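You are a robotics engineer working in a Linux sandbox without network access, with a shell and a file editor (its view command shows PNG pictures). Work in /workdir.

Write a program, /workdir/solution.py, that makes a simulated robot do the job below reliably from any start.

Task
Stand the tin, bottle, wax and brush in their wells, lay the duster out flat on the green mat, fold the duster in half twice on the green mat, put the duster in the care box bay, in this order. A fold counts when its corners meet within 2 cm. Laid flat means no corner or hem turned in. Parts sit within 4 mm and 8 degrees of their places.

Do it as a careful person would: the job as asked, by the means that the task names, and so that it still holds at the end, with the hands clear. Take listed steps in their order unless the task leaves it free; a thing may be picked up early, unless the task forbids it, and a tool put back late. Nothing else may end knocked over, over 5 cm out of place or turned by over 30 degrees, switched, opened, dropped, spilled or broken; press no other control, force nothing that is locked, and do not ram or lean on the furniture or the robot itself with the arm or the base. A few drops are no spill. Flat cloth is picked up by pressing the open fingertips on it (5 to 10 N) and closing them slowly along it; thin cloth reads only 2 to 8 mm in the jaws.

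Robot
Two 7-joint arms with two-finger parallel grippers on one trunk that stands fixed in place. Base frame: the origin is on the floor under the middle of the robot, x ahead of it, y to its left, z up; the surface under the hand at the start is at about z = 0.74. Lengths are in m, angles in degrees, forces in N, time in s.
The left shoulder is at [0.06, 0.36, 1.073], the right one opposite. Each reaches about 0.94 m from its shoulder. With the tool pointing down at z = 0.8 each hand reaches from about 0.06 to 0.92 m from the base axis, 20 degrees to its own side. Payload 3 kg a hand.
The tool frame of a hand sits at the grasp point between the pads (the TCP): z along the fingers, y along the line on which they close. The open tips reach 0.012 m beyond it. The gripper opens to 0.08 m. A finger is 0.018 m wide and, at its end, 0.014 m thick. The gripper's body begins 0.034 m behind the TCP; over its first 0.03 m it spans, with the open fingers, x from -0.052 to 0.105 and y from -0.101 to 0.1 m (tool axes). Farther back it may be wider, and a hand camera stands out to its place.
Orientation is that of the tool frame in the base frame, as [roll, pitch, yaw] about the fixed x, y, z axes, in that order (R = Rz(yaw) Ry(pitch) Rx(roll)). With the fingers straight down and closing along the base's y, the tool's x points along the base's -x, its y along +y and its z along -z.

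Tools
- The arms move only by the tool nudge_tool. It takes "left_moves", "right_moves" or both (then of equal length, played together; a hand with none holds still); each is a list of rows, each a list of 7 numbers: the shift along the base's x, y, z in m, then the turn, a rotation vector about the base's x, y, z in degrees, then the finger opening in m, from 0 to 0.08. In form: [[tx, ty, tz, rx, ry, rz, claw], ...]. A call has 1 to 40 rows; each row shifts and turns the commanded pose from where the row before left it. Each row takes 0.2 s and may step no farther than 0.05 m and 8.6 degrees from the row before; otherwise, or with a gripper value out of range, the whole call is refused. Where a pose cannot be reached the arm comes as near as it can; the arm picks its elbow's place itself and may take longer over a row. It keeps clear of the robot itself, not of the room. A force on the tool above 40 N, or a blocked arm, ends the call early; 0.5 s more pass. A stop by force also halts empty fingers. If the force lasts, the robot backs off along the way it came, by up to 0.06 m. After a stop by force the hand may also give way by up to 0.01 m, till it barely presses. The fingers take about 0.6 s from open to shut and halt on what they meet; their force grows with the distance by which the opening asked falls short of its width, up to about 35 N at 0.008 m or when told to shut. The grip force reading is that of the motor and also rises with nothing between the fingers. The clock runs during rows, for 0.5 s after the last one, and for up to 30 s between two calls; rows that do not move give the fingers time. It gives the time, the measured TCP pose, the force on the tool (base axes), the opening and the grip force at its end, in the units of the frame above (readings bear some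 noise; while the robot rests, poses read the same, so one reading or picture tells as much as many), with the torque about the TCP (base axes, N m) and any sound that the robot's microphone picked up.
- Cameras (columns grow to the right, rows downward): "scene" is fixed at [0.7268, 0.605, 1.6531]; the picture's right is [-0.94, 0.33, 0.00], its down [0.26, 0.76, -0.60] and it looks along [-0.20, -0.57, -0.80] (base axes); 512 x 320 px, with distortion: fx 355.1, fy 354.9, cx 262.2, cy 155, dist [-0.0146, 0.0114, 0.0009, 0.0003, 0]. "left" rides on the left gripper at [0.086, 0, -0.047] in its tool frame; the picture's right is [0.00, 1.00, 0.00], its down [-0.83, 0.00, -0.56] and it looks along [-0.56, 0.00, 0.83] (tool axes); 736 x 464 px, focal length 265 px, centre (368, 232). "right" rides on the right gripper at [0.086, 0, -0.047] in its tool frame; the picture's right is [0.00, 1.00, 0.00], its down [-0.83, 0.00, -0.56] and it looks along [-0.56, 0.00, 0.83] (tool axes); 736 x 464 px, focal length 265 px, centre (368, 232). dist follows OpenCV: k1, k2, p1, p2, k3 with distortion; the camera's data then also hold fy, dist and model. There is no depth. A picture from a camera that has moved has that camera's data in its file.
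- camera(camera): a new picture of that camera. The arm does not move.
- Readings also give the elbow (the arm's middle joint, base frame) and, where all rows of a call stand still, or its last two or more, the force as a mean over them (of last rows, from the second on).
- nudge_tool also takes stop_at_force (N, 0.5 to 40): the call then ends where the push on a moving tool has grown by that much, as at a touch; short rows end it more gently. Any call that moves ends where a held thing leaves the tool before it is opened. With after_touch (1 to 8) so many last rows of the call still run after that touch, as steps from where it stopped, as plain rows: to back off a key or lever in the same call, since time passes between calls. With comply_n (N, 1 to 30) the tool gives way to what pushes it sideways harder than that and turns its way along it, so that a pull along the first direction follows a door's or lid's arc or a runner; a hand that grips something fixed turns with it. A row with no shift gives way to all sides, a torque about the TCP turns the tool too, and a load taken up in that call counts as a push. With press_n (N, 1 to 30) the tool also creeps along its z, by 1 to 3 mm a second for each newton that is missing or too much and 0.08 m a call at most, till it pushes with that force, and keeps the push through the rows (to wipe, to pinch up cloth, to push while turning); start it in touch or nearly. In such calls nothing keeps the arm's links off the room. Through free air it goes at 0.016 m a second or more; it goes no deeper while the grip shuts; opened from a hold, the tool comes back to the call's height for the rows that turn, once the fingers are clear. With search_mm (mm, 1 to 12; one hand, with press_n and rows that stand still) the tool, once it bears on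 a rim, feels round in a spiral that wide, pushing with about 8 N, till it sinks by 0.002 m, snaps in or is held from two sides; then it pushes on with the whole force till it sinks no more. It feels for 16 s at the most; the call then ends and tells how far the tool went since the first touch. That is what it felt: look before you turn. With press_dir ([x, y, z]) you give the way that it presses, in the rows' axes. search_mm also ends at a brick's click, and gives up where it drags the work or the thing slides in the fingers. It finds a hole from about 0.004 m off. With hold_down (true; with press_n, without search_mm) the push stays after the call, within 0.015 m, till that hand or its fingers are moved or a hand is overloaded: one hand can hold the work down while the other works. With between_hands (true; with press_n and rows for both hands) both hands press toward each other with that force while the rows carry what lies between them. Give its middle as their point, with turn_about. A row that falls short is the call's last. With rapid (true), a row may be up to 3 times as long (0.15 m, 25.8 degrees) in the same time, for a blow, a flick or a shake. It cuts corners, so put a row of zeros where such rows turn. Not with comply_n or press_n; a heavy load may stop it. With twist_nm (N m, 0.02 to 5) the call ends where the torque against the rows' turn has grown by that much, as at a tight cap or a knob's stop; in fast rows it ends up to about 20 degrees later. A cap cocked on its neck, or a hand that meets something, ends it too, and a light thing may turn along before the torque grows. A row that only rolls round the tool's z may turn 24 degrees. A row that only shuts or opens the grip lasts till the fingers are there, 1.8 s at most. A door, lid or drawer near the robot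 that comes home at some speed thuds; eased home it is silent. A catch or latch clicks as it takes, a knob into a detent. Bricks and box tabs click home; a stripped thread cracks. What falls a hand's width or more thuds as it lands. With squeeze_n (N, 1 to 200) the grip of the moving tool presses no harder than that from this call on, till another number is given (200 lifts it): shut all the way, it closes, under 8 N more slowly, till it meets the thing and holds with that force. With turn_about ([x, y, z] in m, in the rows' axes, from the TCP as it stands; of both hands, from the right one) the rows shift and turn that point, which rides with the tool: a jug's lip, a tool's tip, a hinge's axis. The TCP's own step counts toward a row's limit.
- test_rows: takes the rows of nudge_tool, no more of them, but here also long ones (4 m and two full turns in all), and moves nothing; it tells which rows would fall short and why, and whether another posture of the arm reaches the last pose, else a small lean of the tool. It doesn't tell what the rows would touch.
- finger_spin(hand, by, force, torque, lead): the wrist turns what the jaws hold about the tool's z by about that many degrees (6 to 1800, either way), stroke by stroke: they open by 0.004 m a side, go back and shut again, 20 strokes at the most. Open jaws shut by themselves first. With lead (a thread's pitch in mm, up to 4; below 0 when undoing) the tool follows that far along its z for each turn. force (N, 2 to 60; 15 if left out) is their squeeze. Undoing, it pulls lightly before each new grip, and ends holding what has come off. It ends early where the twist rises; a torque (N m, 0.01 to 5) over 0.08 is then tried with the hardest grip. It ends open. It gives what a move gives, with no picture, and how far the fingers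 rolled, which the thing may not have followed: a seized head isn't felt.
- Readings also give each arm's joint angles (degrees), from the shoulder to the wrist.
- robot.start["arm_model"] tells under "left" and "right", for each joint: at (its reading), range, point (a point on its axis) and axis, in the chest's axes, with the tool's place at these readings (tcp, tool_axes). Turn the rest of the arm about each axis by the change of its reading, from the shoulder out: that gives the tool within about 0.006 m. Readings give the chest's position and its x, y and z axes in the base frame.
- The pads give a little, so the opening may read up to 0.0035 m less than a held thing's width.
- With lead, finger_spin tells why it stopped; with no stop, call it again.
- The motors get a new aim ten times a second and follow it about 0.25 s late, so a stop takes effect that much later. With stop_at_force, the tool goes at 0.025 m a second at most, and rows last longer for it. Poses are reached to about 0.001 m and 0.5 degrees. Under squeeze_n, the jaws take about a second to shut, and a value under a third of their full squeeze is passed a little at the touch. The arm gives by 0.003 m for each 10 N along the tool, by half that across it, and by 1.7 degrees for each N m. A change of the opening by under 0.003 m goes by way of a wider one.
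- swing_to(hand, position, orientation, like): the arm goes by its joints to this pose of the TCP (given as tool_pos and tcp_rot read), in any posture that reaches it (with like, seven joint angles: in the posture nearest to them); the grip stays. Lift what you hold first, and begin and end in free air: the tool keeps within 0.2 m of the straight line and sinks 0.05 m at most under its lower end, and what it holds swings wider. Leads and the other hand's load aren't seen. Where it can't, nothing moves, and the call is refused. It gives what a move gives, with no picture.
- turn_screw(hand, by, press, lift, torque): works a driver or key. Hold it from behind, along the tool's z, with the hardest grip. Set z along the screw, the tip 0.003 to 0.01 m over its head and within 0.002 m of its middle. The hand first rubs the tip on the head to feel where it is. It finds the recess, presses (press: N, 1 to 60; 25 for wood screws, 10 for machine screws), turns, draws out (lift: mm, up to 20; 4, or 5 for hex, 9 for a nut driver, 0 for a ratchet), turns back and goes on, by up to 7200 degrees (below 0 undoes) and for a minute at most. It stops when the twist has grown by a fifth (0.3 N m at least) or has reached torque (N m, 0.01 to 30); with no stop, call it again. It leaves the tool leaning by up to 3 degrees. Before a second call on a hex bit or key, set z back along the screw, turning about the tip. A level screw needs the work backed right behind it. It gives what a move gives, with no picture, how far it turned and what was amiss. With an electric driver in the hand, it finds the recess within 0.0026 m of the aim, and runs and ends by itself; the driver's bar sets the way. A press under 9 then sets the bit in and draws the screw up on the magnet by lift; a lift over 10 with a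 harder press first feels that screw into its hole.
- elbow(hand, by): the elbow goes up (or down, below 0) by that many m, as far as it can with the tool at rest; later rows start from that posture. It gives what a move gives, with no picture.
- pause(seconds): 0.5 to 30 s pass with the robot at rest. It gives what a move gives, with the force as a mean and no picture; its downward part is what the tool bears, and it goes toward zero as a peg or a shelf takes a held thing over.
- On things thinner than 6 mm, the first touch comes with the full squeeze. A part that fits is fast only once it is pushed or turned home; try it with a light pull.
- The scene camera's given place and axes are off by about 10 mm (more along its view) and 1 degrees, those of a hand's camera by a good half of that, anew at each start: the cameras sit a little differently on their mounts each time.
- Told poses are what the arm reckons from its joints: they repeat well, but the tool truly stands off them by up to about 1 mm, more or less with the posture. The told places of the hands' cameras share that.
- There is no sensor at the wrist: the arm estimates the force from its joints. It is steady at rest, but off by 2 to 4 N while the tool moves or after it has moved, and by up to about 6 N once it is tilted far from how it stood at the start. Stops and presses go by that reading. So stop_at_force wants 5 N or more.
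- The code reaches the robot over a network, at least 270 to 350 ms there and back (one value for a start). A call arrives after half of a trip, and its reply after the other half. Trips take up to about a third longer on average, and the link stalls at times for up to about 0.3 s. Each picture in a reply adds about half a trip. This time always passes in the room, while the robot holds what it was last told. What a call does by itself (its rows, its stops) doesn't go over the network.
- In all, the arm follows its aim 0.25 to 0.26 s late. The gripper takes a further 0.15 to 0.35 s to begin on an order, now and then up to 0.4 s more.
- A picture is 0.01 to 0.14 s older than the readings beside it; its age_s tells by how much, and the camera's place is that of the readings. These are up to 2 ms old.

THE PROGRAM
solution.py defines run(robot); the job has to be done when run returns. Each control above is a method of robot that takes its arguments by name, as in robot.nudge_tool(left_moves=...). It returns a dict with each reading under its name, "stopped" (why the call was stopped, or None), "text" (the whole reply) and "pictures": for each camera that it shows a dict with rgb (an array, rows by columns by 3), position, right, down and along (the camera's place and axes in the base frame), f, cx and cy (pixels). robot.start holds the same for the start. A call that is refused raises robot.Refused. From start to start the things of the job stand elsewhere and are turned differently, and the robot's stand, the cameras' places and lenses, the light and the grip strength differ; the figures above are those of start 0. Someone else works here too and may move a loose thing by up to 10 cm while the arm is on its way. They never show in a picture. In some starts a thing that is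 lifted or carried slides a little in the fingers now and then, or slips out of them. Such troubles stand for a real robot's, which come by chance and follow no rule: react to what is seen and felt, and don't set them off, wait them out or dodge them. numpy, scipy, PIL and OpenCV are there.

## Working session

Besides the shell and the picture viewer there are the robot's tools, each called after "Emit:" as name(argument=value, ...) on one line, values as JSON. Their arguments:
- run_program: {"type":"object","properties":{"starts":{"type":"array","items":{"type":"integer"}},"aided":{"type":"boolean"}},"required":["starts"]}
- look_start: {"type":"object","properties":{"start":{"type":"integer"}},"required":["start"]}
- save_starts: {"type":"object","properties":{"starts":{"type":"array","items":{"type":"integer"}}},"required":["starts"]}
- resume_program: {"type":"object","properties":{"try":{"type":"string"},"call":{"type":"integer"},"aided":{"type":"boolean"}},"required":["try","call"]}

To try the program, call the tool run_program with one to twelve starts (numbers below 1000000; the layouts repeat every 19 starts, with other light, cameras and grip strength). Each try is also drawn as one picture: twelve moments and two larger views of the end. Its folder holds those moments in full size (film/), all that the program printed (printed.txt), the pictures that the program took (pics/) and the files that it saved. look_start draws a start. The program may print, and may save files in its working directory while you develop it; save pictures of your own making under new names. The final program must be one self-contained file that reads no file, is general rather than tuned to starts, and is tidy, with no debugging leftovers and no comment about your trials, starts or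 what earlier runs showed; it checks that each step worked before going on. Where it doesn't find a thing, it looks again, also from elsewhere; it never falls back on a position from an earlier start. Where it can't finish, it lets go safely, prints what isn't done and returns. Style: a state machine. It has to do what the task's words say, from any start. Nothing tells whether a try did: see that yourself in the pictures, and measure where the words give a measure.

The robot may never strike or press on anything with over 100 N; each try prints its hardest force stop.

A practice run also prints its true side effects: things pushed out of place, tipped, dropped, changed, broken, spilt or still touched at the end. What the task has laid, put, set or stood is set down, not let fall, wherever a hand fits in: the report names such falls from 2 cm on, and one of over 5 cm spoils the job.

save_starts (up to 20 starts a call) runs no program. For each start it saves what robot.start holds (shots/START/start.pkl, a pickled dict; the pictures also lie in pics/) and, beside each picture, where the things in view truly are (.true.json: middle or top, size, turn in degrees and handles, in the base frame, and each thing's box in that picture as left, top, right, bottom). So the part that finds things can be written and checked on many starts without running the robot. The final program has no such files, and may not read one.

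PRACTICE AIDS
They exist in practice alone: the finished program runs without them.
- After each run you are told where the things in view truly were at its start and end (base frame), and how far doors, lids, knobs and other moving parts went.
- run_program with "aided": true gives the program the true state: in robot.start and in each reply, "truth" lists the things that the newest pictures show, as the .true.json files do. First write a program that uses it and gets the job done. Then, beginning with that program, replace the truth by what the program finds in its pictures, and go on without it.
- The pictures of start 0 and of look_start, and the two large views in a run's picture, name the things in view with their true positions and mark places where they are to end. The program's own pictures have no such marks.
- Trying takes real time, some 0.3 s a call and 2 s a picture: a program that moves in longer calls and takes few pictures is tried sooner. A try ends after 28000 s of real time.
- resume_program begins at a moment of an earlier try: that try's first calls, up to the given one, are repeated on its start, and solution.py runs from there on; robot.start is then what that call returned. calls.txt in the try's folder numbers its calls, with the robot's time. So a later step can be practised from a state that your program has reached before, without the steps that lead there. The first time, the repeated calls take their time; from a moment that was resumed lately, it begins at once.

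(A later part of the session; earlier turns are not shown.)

View /workdir/v/m.png

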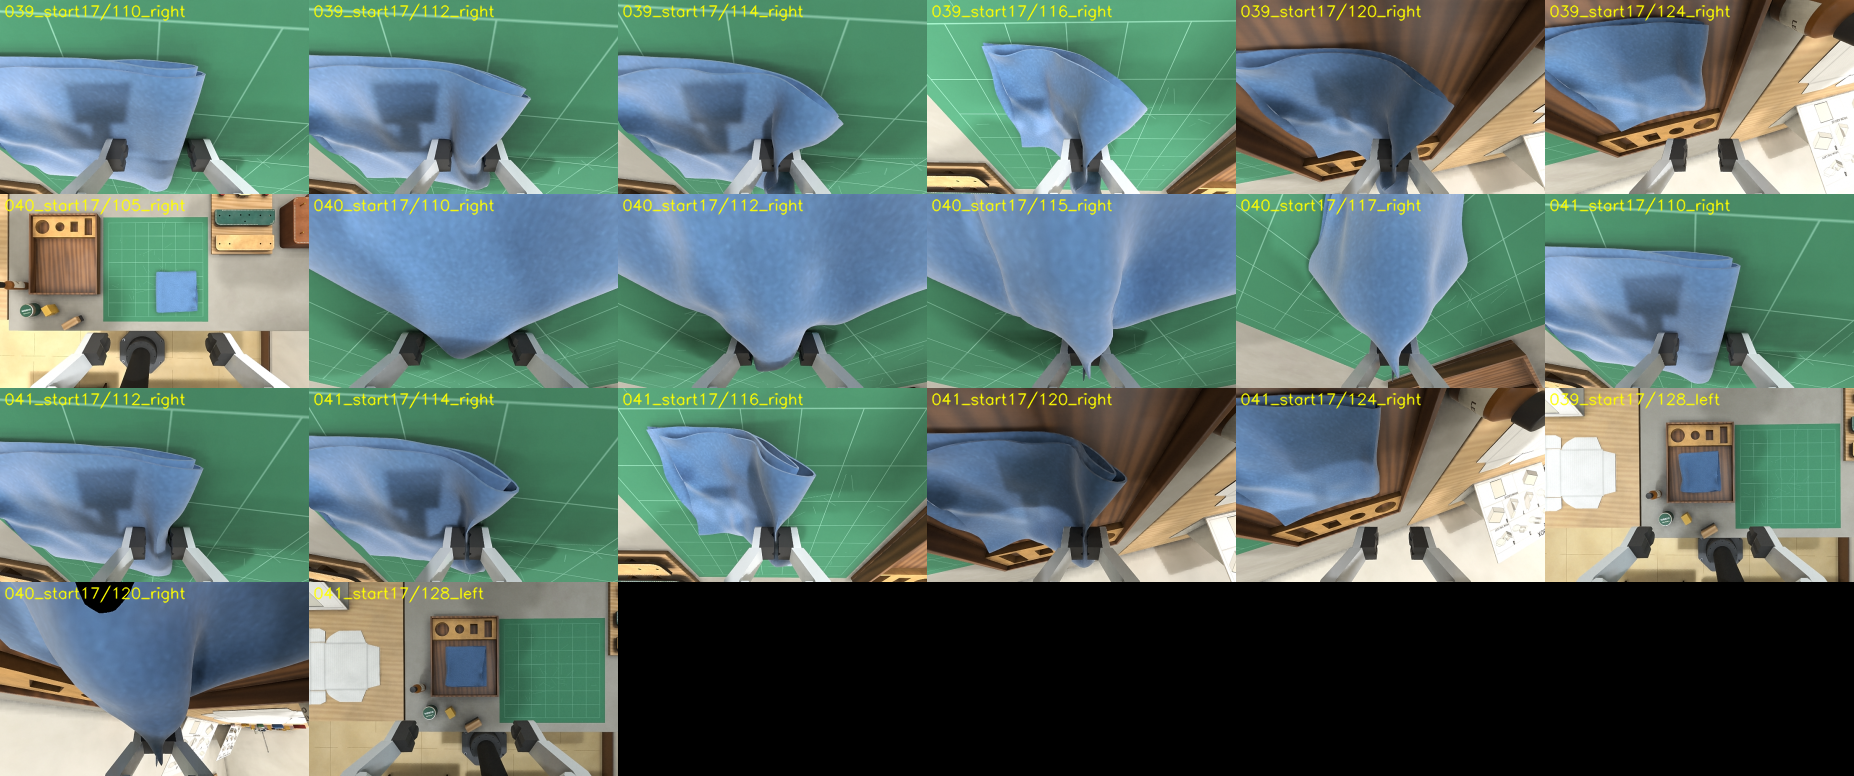

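```bash
cd /workdir
for s in 3 4 7 9 11 15 17; do echo "== $s"; grep -B3 -A22 'ACT fold1' runs/025_start$s/log.txt | grep -E 'TRUE|shift|sides|press_n|pinched' | head -9 | sed -E 's/ q \[.*//; s/top .*//' | cut -c1-170; grep 'sides 1' runs/025_start$s/log.txt | head -1; done
```

```text
== 3
   TRUE 0.96 [[0.455, -0.075, 0.742], [0.736, -0.063, 0.741], [0.754, -0.353, 0.752], [0.462, -0.368, 0.743]] 
sides 0 [-13.5974, -2.8437, -8.2865, -7.2367] 0.9477 corner gaps [6, 2, 0, 0]
shift left [0.4017, -0.5099, 0.0] [35, 34] lean 0
shift right [0.382, -1.0224, 0.0] [34, 34] lean 0
#68 t=203.6 r=532 left [0.5934, -0.1111, 0.7539] rot [179.8, 0.4, 94.4] F [-0.6, -1.0, 8.7] w 0.0022
#68 t=203.6 r=532 right [0.6115, -0.3271, 0.7537] rot [-179.8, -0.2, -85.6] F [-1.1, -1.1, 7.6] w 0.0026
pinched [2.2, 2.6] ['left', 'right']
   TRUE 0.84 [[0.471, -0.078, 0.742], [0.716, -0.063, 0.741], [0.736, -0.358, 0.751], [0.485, -0.368, 0.743]] 
   TRUE 0.1 [[0.586, -0.07, 0.762], [0.595, -0.075, 0.757], [0.628, -0.366, 0.765], [0.611, -0.359, 0.757]] 
sides 1 [0.6893, -0.5678, -9.9231, -3.3828] 0.9722 corner gaps [3, 7, -2, -2]
== 4
   TRUE 0.98 [[0.717, 0.06, 0.747], [0.425, 0.059, 0.75], [0.428, -0.228, 0.741], [0.715, -0.23, 0.747]] 
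sides 0 [-5.9215, -6.9416, -8.0659, -2.2474] 0.9608 corner gaps [3, 8, 2, 0]
shift left [0.3891, -0.1358, 0.0] [34, 36] lean 0
shift right [0.5074, 0.1886, 0.0] [36, 34] lean 0
#98 t=286.8 r=730 left [0.573, 0.0227, 0.7542] rot [179.8, -0.2, 90.2] F [-0.5, 1.3, 7.2] w 0.0022
#98 t=286.8 r=730 right [0.5736, -0.1972, 0.7539] rot [-179.9, -0.1, -90.0] F [-0.8, 0.2, 8.4] w 0.0022
pinched [2.2, 2.2] ['left', 'right']
   TRUE 0.86 [[0.697, 0.064, 0.746], [0.449, 0.058, 0.75], [0.452, -0.23, 0.741], [0.698, -0.231, 0.747]] 
   TRUE 0.08 [[0.58, 0.062, 0.759], [0.569, 0.056, 0.758], [0.576, -0.227, 0.765], [0.58, -0.229, 0.76]] 
sides 1 [-2.9288, -3.1305, -2.6671, -0.9925] 0.9771 corner gaps [4, 5, 1, -3]
== 7
   TRUE 0.98 [[0.514, -0.051, 0.741], [0.8, -0.066, 0.755], [0.804, -0.351, 0.743], [0.51, -0.346, 0.741]] 
sides 0 [-1.0363, -2.8069, -13.4352, -5.3855] 0.9616 corner gaps [4, 4, 1, -1]
shift left [0.4852, 0.3379, 0.0] [33, 36] lean 0
shift right [0.1827, -0.8961, 0.0] [35, 36] lean 0
#101 t=306.6 r=744 left [0.661, -0.0948, 0.7545] rot [-180.0, 0.1, 89.5] F [-1.8, 0.9, 8.1] w 0.0027
#101 t=306.6 r=744 right [0.6582, -0.3155, 0.7537] rot [-179.7, -0.2, -90.4] F [-1.2, -1.5, 8.2] w 0.0025
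pinched [2.7, 2.5] ['left', 'right']
   TRUE 0.86 [[0.536, -0.052, 0.741], [0.779, -0.061, 0.755], [0.786, -0.355, 0.743], [0.532, -0.347, 0.741]] 
   TRUE 0.09 [[0.668, -0.055, 0.758], [0.681, -0.061, 0.766], [0.667, -0.351, 0.757], [0.663, -0.348, 0.762]] 
sides 1 [3.6485, -0.791, -4.9645, -1.1438] 0.9906 corner gaps [4, 5, -1, 1]
== 9
   TRUE 0.97 [[0.789, -0.402, 0.753], [0.512, -0.383, 0.741], [0.522, -0.09, 0.741], [0.804, -0.115, 0.757]] 
sides 0 [-7.7854, -8.2355, -9.9746, -1.9059] 0.9525 corner gaps [4, 5, 4, 2]
shift left [0.2579, -0.3441, 0.0] [32, 34] lean 0
shift right [0.6249, -1.1153, 0.0] [33, 36] lean 0
#62 t=199.1 r=470 left [0.6647, -0.1386, 0.7541] rot [179.6, 0.2, 87.5] F [-1.3, 0.0, 8.6] w 0.0046
#62 t=199.1 r=470 right [0.6561, -0.3579, 0.7532] rot [-179.8, 0.1, -92.1] F [1.1, 0.9, 7.7] w 0.0023
pinched [4.6, 2.3] ['left', 'right']
   TRUE 0.84 [[0.756, -0.408, 0.753], [0.531, -0.383, 0.741], [0.543, -0.091, 0.741], [0.791, -0.119, 0.757]] 
   TRUE 0.12 [[0.669, -0.404, 0.788], [0.637, -0.382, 0.763], [0.669, -0.099, 0.764], [0.691, -0.116, 0.765]] 
sides 1 [7.8284, -6.7408, -2.2116, 0.9583] 0.9899 corner gaps [8, 14, 3, 0]
== 11
   TRUE 0.97 [[0.796, -0.023, 0.755], [0.803, -0.309, 0.741], [0.508, -0.318, 0.741], [0.513, -0.026, 0.741]] 
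sides 0 [-8.5866, -0.468, -7.8597, -3.682] 0.9643 corner gaps [5, 3, 3, 2]
shift left [-0.1423, 1.3086, 0.0] [35, 33] lean 0
shift right [0.3769, 0.1203, 0.0] [36, 34] lean 0
#66 t=203.9 r=484 left [0.6558, -0.0589, 0.7535] rot [179.7, 0.3, 89.4] F [-1.7, 0.5, 7.8] w 0.0022
#66 t=203.9 r=484 right [0.6553, -0.2782, 0.7536] rot [-179.6, 0.1, -90.1] F [-1.7, 0.6, 8.8] w 0.0026
pinched [2.2, 2.6] ['left', 'right']
   TRUE 0.86 [[0.778, -0.02, 0.754], [0.783, -0.314, 0.741], [0.544, -0.326, 0.741], [0.531, -0.03, 0.741]] 
   TRUE 0.1 [[0.672, -0.021, 0.765], [0.645, -0.313, 0.76], [0.648, -0.328, 0.779], [0.657, -0.036, 0.759]] 
sides 1 [14.637, -0.8117, -7.0788, -0.9027] 0.9976 corner gaps [8, 14, 2, 2]
== 15
   TRUE 0.98 [[0.515, -0.002, 0.746], [0.807, -0.014, 0.745], [0.803, -0.303, 0.744], [0.508, -0.294, 0.748]] 
sides 0 [-4.0195, -2.414, -8.5329, -3.7293] 0.9686 corner gaps [2, 0, 3, 1]
shift left [0.6786, -0.4403, 0.0] [33, 36] lean 0
shift right [0.1042, -1.5305, 0.0] [34, 35] lean 0
#86 t=283.3 r=695 left [0.6615, -0.0436, 0.7539] rot [179.6, 0.0, 89.2] F [-4.8, 2.7, 8.1] w 0.0022
#86 t=283.3 r=695 right [0.6584, -0.2654, 0.7539] rot [180.0, 0.1, -90.9] F [-1.0, -1.0, 8.0] w 0.0024
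pinched [2.2, 2.4] ['left', 'right']
   TRUE 0.86 [[0.538, -0.004, 0.749], [0.788, -0.011, 0.743], [0.784, -0.304, 0.742], [0.53, -0.295, 0.747]] 
   TRUE 0.1 [[0.664, -0.006, 0.76], [0.677, -0.011, 0.759], [0.664, -0.302, 0.76], [0.644, -0.296, 0.758]] 
sides 1 [4.1472, 0.1558, -6.3367, -2.8917] 0.9867 corner gaps [4, 5, -1, 0]
== 17
   TRUE 0.98 [[0.798, 0.036, 0.751], [0.801, -0.247, 0.75], [0.509, -0.258, 0.741], [0.514, 0.037, 0.742]] 
sides 0 [-4.808, -0.3486, -8.7994, -4.3669] 0.9688 corner gaps [6, 4, 2, -1]
shift left [-0.6063, 2.6528, 0.0] [34, 33] lean 0
shift right [0.4819, 0.4616, 0.0] [36, 35] lean 0
#52 t=156.9 r=392 left [0.6559, 0.0032, 0.7534] rot [-180.0, 0.3, 90.7] F [-0.1, -3.0, 7.9] w 0.0024
#52 t=156.9 r=392 right [0.6582, -0.2193, 0.7534] rot [-179.7, 0.0, -89.3] F [0.1, 2.0, 6.8] w 0.0024
pinched [2.4, 2.4] ['left', 'right']
   TRUE 0.86 [[0.78, 0.04, 0.75], [0.781, -0.252, 0.75], [0.532, -0.259, 0.741], [0.534, 0.036, 0.742]] 
   TRUE 0.1 [[0.667, 0.037, 0.765], [0.671, -0.253, 0.763], [0.635, -0.257, 0.76], [0.647, 0.035, 0.762]] 
sides 1 [4.4877, 0.0353, -7.382, 0.5261] 0.9948 corner gaps [9, 4, 0, -1]
```

```bash
cd /workdir; for s in 4 8 11; do echo "== $s"; grep -B9 -A1 'fell short' runs/025_start$s/log.txt | grep -v -E 'TRUE|pic|correction' | cut -c1-150 | head -24; done; sed -n '/^HAND_BODY/,/^class Planner/p' src/e_plan.py | head -70; grep -n 'def arm_balls' -A14 src/*.py | grep -v old_ | head -20
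```

```text
== 4
#52 t=158.2 r=392 left [0.421, -0.148, 0.7544] rot [179.8, 0.1, 131.8] F [0.8, 1.0, 7.0] w 0.0023 q [33, 45, 21, 107, -28, 33, 25] {'press_n': 8} 
#52 t=158.2 r=392 right [0.5432, -0.2899, 0.756] rot [-179.5, 8.7, -48.4] F [1.9, 0.7, 9.0] w 0.0029 q [12, 29, -4, 133, 23, 24, -144] {'press_n': 8} 
pinched [2.3, 2.9] ['left', 'right']
#53 t=160.4 r=402 left [0.4199, -0.1473, 0.7802] rot [179.9, 0.0, 131.8] F [1.0, 0.1, -0.5] w 0.0023 q [32, 42, 23, 109, -27, 35, 24]  
#53 t=160.4 r=402 right [0.5419, -0.2904, 0.783] rot [-179.8, 8.9, -48.5] F [0.3, 0.2, -0.5] w 0.0029 q [13, 24, -5, 134, 21, 27, -142]  
lifted [2.3, 2.9]
#54 t=164.1 r=417 left [0.4199, -0.1452, 0.8301] rot [179.9, -0.1, 130.9] F [0.5, 2.1, -1.0] w 0.0023 q [28, 36, 28, 110, -26, 40, 22]  
#54 t=164.1 r=417 right [0.5307, -0.2805, 0.8536] rot [179.6, 7.6, -51.1] F [0.5, 0.3, -1.8] w 0.0029 q [-72, 56, 77, 134, -62, 57, -81]  
SETBACK the left arm fell short
#55 t=165.7 r=425 left [0.4192, -0.1453, 0.7747] rot [179.9, 0.0, 130.8] F [0.5, -0.1, 0.3] w 0.0023 q [31, 42, 24, 109, -29, 35, 24]  
== 8
#36 t=93.3 r=183 left [0.5295, -0.1009, 0.7566] rot [-180.0, 18.1, 129.3] F [-0.2, -2.3, 1.4] w 0.0049 q [39, 44, 5, 112, -6, 6, -3]  
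#37 t=103.1 r=221 right [0.6094, -0.2208, 0.755] rot [-179.7, -0.1, -25.0] F [0.7, -2.6, 8.9] w 0.0026 q [20, 36, -6, 121, 9, 23, -147] {'press_n': 8}
pinched [4.8999999999999995, 2.6] ['right']
#38 t=105.4 r=230 left [0.5294, -0.1005, 0.7848] rot [-180.0, 18.1, 129.3] F [1.1, -1.7, -1.5] w 0.0046 q [38, 40, 6, 114, -6, 8, -3]  
#38 t=105.4 r=230 right [0.6079, -0.2208, 0.7813] rot [-179.8, 0.0, -25.0] F [-1.5, -0.9, 0.8] w 0.0026 q [21, 32, -6, 122, 8, 26, -146]  
lifted [4.6, 2.6]
#39 t=107.6 r=240 left [0.5153, -0.1012, 0.8608] rot [179.3, 14.2, 125.7] F [-0.5, -2.1, 0.1] w 0.0046 q [37, 30, 8, 116, -6, 21, -6]  
#39 t=107.6 r=240 right [0.5755, -0.2238, 0.8894] rot [-179.9, 0.3, -39.6] F [0.1, -2.0, 0.7] w 0.0026 q [25, 14, -10, 131, 5, 36, -129]  
SETBACK the left arm fell short
#40 t=110.4 r=252 left [0.5141, -0.1016, 0.776] rot [179.3, 14.2, 125.7] F [0.3, -1.4, 0.2] w 0.0046 q [39, 40, 6, 113, -8, 12, -4]  
== 11
HAND_BODY = np.vstack([lattice((-0.021, -0.101, -0.036), (0.021, 0.101, -0.036), (3, 15, 1)),
                       lattice((-0.027, -0.101, -0.1), (0.027, 0.101, -0.056), (2, 15, 3)),
                       lattice((-0.052, -0.02, -0.074), (-0.035, 0.02, -0.034), (2, 3, 3)),
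                       lattice((0.072, -0.018, -0.07), (0.105, 0.018, -0.034), (2, 3, 2)),
                       lattice((0.035, 0, -0.075), (0.06, 0, -0.075), (3, 1, 1))])
FINGER = np.vstack([lattice((-0.009, 0, -0.006), (0.009, 0.014, 0.012), (3, 3, 3)),
                    lattice((-0.011, 0.006, -0.034), (0.011, 0.026, -0.02), (2, 3, 2))])


def hand_points(jaw):
    finger = FINGER + [0, jaw / 2, 0]
    return np.vstack([finger, finger * [1, -1, 1], HAND_BODY])


def arm_balls(hand, pose):
    """Centres of balls of 0.058 m radius that hold the wrist and the forearm."""
    wrist = wrist_of(hand, pose)
    return np.vstack([placed(pose, [(0, 0, -0.15), (0, 0, -WRIST_TO_TCP)]),
                      np.linspace(wrist, elbow_of(hand, wrist), 9)[:6]])


def gap_to(obstacles, points):
    """Least distance from the points to the table and the obstacles, below zero inside."""
    points = points.reshape(-1, 3)
    gap = points[:, 2].min() - TABLE_Z
    for pose, half, is_round in obstacles:
        local = abs((points - pose.p) @ pose.R)
        if is_round:
            local[:, 0], local[:, 1] = np.hypot(local[:, 0], local[:, 1]), 0
        out = local - half
        gap = min(gap, (np.linalg.norm(np.maximum(out, 0), axis=1) + np.minimum(out.max(1), 0)).min())
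    return gap


def part_obstacles(part, pose):
    return [Obstacle(Pose(placed(pose, (solid.min(0) + solid.max(0)) / 2), pose.R),
                     np.ptp(solid, axis=0) / 2, part.is_round) for solid in part.solids]


def box_obstacles(box):
    x, y = BOX_HALF
    blocks = [((-x, -y, 0), (x, y, FLOOR_Z)), ((INSERT_X, -y, 0), (x, y, INSERT_Z)),
              ((-x, -y, 0), (BOX_WALL - x, y, RIM_Z)), ((x - BOX_WALL, -y, 0), (x, y, RIM_Z)),
              ((-x, -y, 0), (x, BOX_WALL - y, RIM_Z)), ((-x, y - BOX_WALL, 0), (x, y, RIM_Z))]
    return [Obstacle(Pose(placed(box, (low + high) / 2), box.R), (high - low) / 2, False)
            for low, high in np.array(blocks)]


def well_pose(box, name):
    return Pose(placed(box, (WELL_X, WELL_Y[name], FLOOR_Z)), box.R)


def spun(pose, yaws):
    return [Pose(pose.p, turn(yaw * UP) @ pose.R) for yaw in yaws]


def grips(part, pose):
    """Ways to grip a part with level jaws: the tool's pose, the width held, and a cost."""
    corners = placed(pose, part.corners)
    middle, top = placed(pose, part.middle), corners[:, 2].max()
    upright = abs(pose.R[2, 2]) > 0.7
    level_axis = pose.R[:, 0] if upright else pose.R[:, 2]
    step = 15 if upright and part.is_round else 90
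    leans = (15, 0, -15, -25, -35, -42, -48) if upright else (45, 20, 0, -20, -45, -55, -70)
    if part.name == "bottle":
        middle = placed(pose, 0.05 * UP if upright else 0.042 * UP)
    for yaw, lean in itertools.product(bearing(level_axis) + np.arange(0, 360, step), leans):
        R = tool(yaw, lean)
        width, length = np.ptp(corners @ R[:, 1]), np.ptp(corners @ compass(yaw))
        tip = -(FINGER @ R[2]).min()
src/e_plan.py:29:def arm_balls(hand, pose):
src/e_plan.py-30-    """Centres of balls of 0.058 m radius that hold the wrist and the forearm."""
src/e_plan.py-31-    wrist = wrist_of(hand, pose)
src/e_plan.py-32-    return np.vstack([placed(pose, [(0, 0, -0.15), (0, 0, -WRIST_TO_TCP)]),
src/e_plan.py-33-                      np.linspace(wrist, elbow_of(hand, wrist), 9)[:6]])
src/e_plan.py-34-
src/e_plan.py-35-
src/e_plan.py-36-def gap_to(obstacles, points):
src/e_plan.py-37-    """Least distance from the points to the table and the obstacles, below zero inside."""
src/e_plan.py-38-    points = points.reshape(-1, 3)
src/e_plan.py-39-    gap = points[:, 2].min() - TABLE_Z
src/e_plan.py-40-    for pose, half, is_round in obstacles:
src/e_plan.py-41-        local = abs((points - pose.p) @ pose.R)
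src/e_plan.py-42-        if is_round:
src/e_plan.py-43-            local[:, 0], local[:, 1] = np.hypot(local[:, 0], local[:, 1]), 0
```

```bash
cd /workdir; cat src/e_plan.py
```

```text
# ------------------------------------------------------------------ planning a transfer

Obstacle = namedtuple("Obstacle", "pose half is_round")
Transfer = namedtuple("Transfer", "cost hand pick place goal width")
CARRY_Z = 0.78
RELEASE_GAP = 0.006


def lattice(low, high, counts):
    return np.array(list(itertools.product(*map(np.linspace, low, high, counts))))


HAND_BODY = np.vstack([lattice((-0.021, -0.101, -0.036), (0.021, 0.101, -0.036), (3, 15, 1)),
                       lattice((-0.027, -0.101, -0.1), (0.027, 0.101, -0.056), (2, 15, 3)),
                       lattice((-0.052, -0.02, -0.074), (-0.035, 0.02, -0.034), (2, 3, 3)),
                       lattice((0.072, -0.018, -0.07), (0.105, 0.018, -0.034), (2, 3, 2)),
                       lattice((0.035, 0, -0.075), (0.06, 0, -0.075), (3, 1, 1))])
FINGER = np.vstack([lattice((-0.009, 0, -0.006), (0.009, 0.014, 0.012), (3, 3, 3)),
                    lattice((-0.011, 0.006, -0.034), (0.011, 0.026, -0.02), (2, 3, 2))])


def hand_points(jaw):
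    finger = FINGER + [0, jaw / 2, 0]
    return np.vstack([finger, finger * [1, -1, 1], HAND_BODY])


def arm_balls(hand, pose):
    """Centres of balls of 0.058 m radius that hold the wrist and the forearm."""
    wrist = wrist_of(hand, pose)
    return np.vstack([placed(pose, [(0, 0, -0.15), (0, 0, -WRIST_TO_TCP)]),
                      np.linspace(wrist, elbow_of(hand, wrist), 9)[:6]])


def gap_to(obstacles, points):
    """Least distance from the points to the table and the obstacles, below zero inside."""
    points = points.reshape(-1, 3)
    gap = points[:, 2].min() - TABLE_Z
    for pose, half, is_round in obstacles:
        local = abs((points - pose.p) @ pose.R)
        if is_round:
            local[:, 0], local[:, 1] = np.hypot(local[:, 0], local[:, 1]), 0
        out = local - half
        gap = min(gap, (np.linalg.norm(np.maximum(out, 0), axis=1) + np.minimum(out.max(1), 0)).min())
    return gap


def part_obstacles(part, pose):
    return [Obstacle(Pose(placed(pose, (solid.min(0) + solid.max(0)) / 2), pose.R),
                     np.ptp(solid, axis=0) / 2, part.is_round) for solid in part.solids]


def box_obstacles(box):
    x, y = BOX_HALF
    blocks = [((-x, -y, 0), (x, y, FLOOR_Z)), ((INSERT_X, -y, 0), (x, y, INSERT_Z)),
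              ((-x, -y, 0), (BOX_WALL - x, y, RIM_Z)), ((x - BOX_WALL, -y, 0), (x, y, RIM_Z)),
              ((-x, -y, 0), (x, BOX_WALL - y, RIM_Z)), ((-x, y - BOX_WALL, 0), (x, y, RIM_Z))]
    return [Obstacle(Pose(placed(box, (low + high) / 2), box.R), (high - low) / 2, False)
            for low, high in np.array(blocks)]


def well_pose(box, name):
    return Pose(placed(box, (WELL_X, WELL_Y[name], FLOOR_Z)), box.R)


def spun(pose, yaws):
    return [Pose(pose.p, turn(yaw * UP) @ pose.R) for yaw in yaws]


def grips(part, pose):
    """Ways to grip a part with level jaws: the tool's pose, the width held, and a cost."""
    corners = placed(pose, part.corners)
    middle, top = placed(pose, part.middle), corners[:, 2].max()
    upright = abs(pose.R[2, 2]) > 0.7
    level_axis = pose.R[:, 0] if upright else pose.R[:, 2]
    step = 15 if upright and part.is_round else 90
    leans = (15, 0, -15, -25, -35, -42, -48) if upright else (45, 20, 0, -20, -45, -55, -70)
    if part.name == "bottle":
        middle = placed(pose, 0.05 * UP if upright else 0.042 * UP)
    for yaw, lean in itertools.product(bearing(level_axis) + np.arange(0, 360, step), leans):
        R = tool(yaw, lean)
        width, length = np.ptp(corners @ R[:, 1]), np.ptp(corners @ compass(yaw))
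        tip = -(FINGER @ R[2]).min()
        z = top - (0.0115 if part.name == "tin" else 0.014) + tip
        if part.name == "bottle" or not upright:
            z = max(middle[2], corners[:, 2].min() + tip + 0.003)
        shifts = [0] if part.is_round or lean > -30 else [0, length / 2 - 0.011, length / 2 - 0.006]
        for shift in shifts if width < 0.066 else []:
            cost = (lean / 60) ** 2 + 20 * shift + 0.3 * (width > length + 0.002)
            yield Pose(at_height(middle + shift * compass(yaw), z), R), width, cost


class Planner:
    """Finds grips and routes that keep the hand and its load off the things round it."""

    def __init__(self, box, parts, duster):
        self.box, self.parts, self.duster = box, parts, duster

    def obstacles(self, but):
        return box_obstacles(self.box) + [o for name, pose in self.parts.items() if name != but
                                          for o in part_obstacles(PARTS[name], pose)]

    def on_duster(self, points):
        """Share of the points that may be in the heap of cloth."""
        points = points.reshape(-1, 3)
        low = points[points[:, 2] < TABLE_Z + 0.05]
        return (self.duster.query(low[:, :2])[0] < 0.005).sum() / len(points)

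    def standing_cost(self, hand, pose, jaw, obstacles):
        """Cost of bringing the hand straight down to a pose; infinite if that can't be done."""
        if not (within_reach(hand, pose) and within_reach(hand, raised(pose, 0.06))
                and pose.p[1] * SIDE[hand] > -0.3):
            return np.inf
        lifts = np.arange(0, 0.07, 0.012)[:, None, None] * UP
        points = placed(pose, hand_points(jaw))
        fingers, body = points[:2 * len(FINGER)], points[2 * len(FINGER):]
        gap = min(gap_to(obstacles, body + lifts), gap_to(obstacles, fingers + lifts) + 0.003,
                  gap_to(obstacles, arm_balls(hand, pose)) - 0.058)
        if gap < 0.0025:
            return np.inf
        return (150 * max(0, 0.009 - gap) + 40 * max(0, 0.02 - spare_reach(hand, pose))
                + 3 * self.on_duster(fingers))

    def release_pose(self, place, width):
        """The place pose, raised as far as the fingers need to clear the rim of the box."""
        fingers = placed(place, hand_points(width + RELEASE_GAP))[:2 * len(FINGER)]
        for lift in np.arange(0, 0.0065, 0.001):
            if gap_to(box_obstacles(self.box), fingers + lift * UP) > 0.001:
                break
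        return raised(place, lift)

    def transfers(self, part, pose, goals):
        """All ways to move a part to one of the goals in one grip, the best first."""
        obstacles, own = self.obstacles(part.name), part_obstacles(part, pose)
        found, known = [], {}
        for hand, (pick, width, cost) in itertools.product(HANDS, list(grips(part, pose))):
            cost += self.standing_cost(hand, pick, width + 0.014, obstacles)
            if cost == np.inf or gap_to(own, placed(pick, HAND_BODY)) < 0.003:
                continue
            for goal in goals:
                place = chain(goal, chain(inverse(pose), pick))
                key = (hand, *np.round(np.r_[place.p * 500, place.R.ravel() * 20]))
                if key not in known:
                    known[key] = self.standing_cost(hand, self.release_pose(place, width),
                                                    width + RELEASE_GAP, obstacles)
                if known[key] < np.inf:
                    twist = unwound_yaw(hand, place)[1] - unwound_yaw(hand, pick)[1]
                    found.append(Transfer(cost + known[key] + (twist / 200) ** 2,
                                          hand, pick, place, goal, width))
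        return sorted(found, key=lambda transfer: transfer.cost)

    def to_well(self, part, pose):
        yaws = range(0, 360, 15 if part.is_round else 180)
        return self.transfers(part, pose, spun(well_pose(self.box, part.name), yaws))

    def to_bay(self, part, pose):
        """Ways to stand a part up in the bay so that a new grip can take it to its well."""
        goals = []
        for y in (0.0, -0.05, 0.05):
            spot = Pose(placed(self.box, BAY_MIDDLE + [0, y, 0]), self.box.R)
            others = self.obstacles(part.name)[len(box_obstacles(self.box)):]
            if gap_to(others, spot.p + 0.03 * UP) > 0.029:
                goals += spun(spot, range(0, 360, 30))
        return self.transfers(part, pose, goals)

    def route(self, part, transfer, end):
        """Way points from the pick to the end pose, low but clear of everything."""
        hand, pick = transfer.hand, transfer.pick
        load = placed(chain(inverse(transfer.place), transfer.goal), part.points)
        points = np.vstack([load, hand_points(transfer.width)])
        obstacles, best = self.obstacles(part.name), (np.inf, None)
        detours = [None] + [BAY_MIDDLE + [x, y, 0] for x in (0, -0.1, -0.2) for y in (0, -0.1, 0.1)]

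        def at_level(pose, z):
            return raised(pose, z - placed(pose, load)[:, 2].min())

        for z, detour in itertools.product((CARRY_Z, CARRY_Z + 0.015, CARRY_Z + 0.06), detours):
            way = [at_level(pick, z), at_level(end, z)]
            if detour is not None:
                halfway = blend(hand, *way, [0.5])[0]
                way.insert(1, at_level(Pose(placed(self.box, detour), halfway.R), z))
            poses = [p for a, b in zip(way, way[1:]) for p in blend(hand, a, b, np.linspace(0, 1, 20))]
            cloud = np.array([placed(p, points) for p in poses])
            gap = min(gap_to(obstacles, cloud), gap_to(
                obstacles, np.array([arm_balls(hand, p) for p in poses])) - 0.058)
            cost = (sum(norm(b.p - a.p) for a, b in zip(way, way[1:])) + 20 * (z - CARRY_Z)
                    + 300 * max(0, 0.006 - gap) + 30 * max(0, 0.013 - gap)
                    + 10 * self.on_duster(cloud[:, :len(load)]))
            if cost < best[0] and all(within_reach(hand, p) for p in poses):
                best = (cost, way + [end])
        return best[1]
```

```bash
cd /workdir; ls; wc -l src/*.py; cat mk.sh; cat build.py
```

```text
__pycache__
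build.py
cal8.pkl
cam.py
col8.pkl
dv.py
folds.py
heaps.py
kin.py
lg.py
lib.py
mk.sh
mm.py
mont.py
pics
poses8.pkl
queue.bak
queue.txt
runs
shots
show.sh
solution.py
src
start0
t_box.py
t_box2.py
t_cal.py
t_col.py
t_dbg.py
t_det.py
t_lab.py
t_one.py
t_out.py
t_parts.py
t_plan.py
t_pol.py
t_v.py
t_well.py
tops.py
v
variants.txt
    93 src/a_head.py
   158 src/b_arms.py
   234 src/c_view.py
   105 src/d_bench.py
   199 src/d_parts.py
    48 src/devbase.py
   192 src/e_plan.py
    99 src/exp1.py
    20 src/exp2.py
    19 src/exp3.py
    20 src/exp4.py
    26 src/exp5.py
     8 src/exp6.py
   130 src/f_outline.py
   238 src/g_seat.py
   445 src/h_cloth.py
   147 src/i_job.py
   306 src/old_h_cloth1.py
   372 src/old_h_cloth2.py
   401 src/old_h_cloth3.py
   410 src/old_h_cloth4.py
    16 src/x1.py
    18 src/x2.py
    31 src/x3.py
  3735 total
#!/bin/bash
cd /workdir; python3 build.py a_head b_arms c_view d_bench d_parts e_plan f_outline devbase g_seat h_cloth ${@:-i_job}; python3 -m pyflakes solution.py 2>/dev/null | grep -v -E 'redefinition|imported' | head; python3 -c "import solution"
import sys
open('/workdir/solution.py','w').write(''.join(open(f'/workdir/src/{n}.py').read() for n in sys.argv[1:]))
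```

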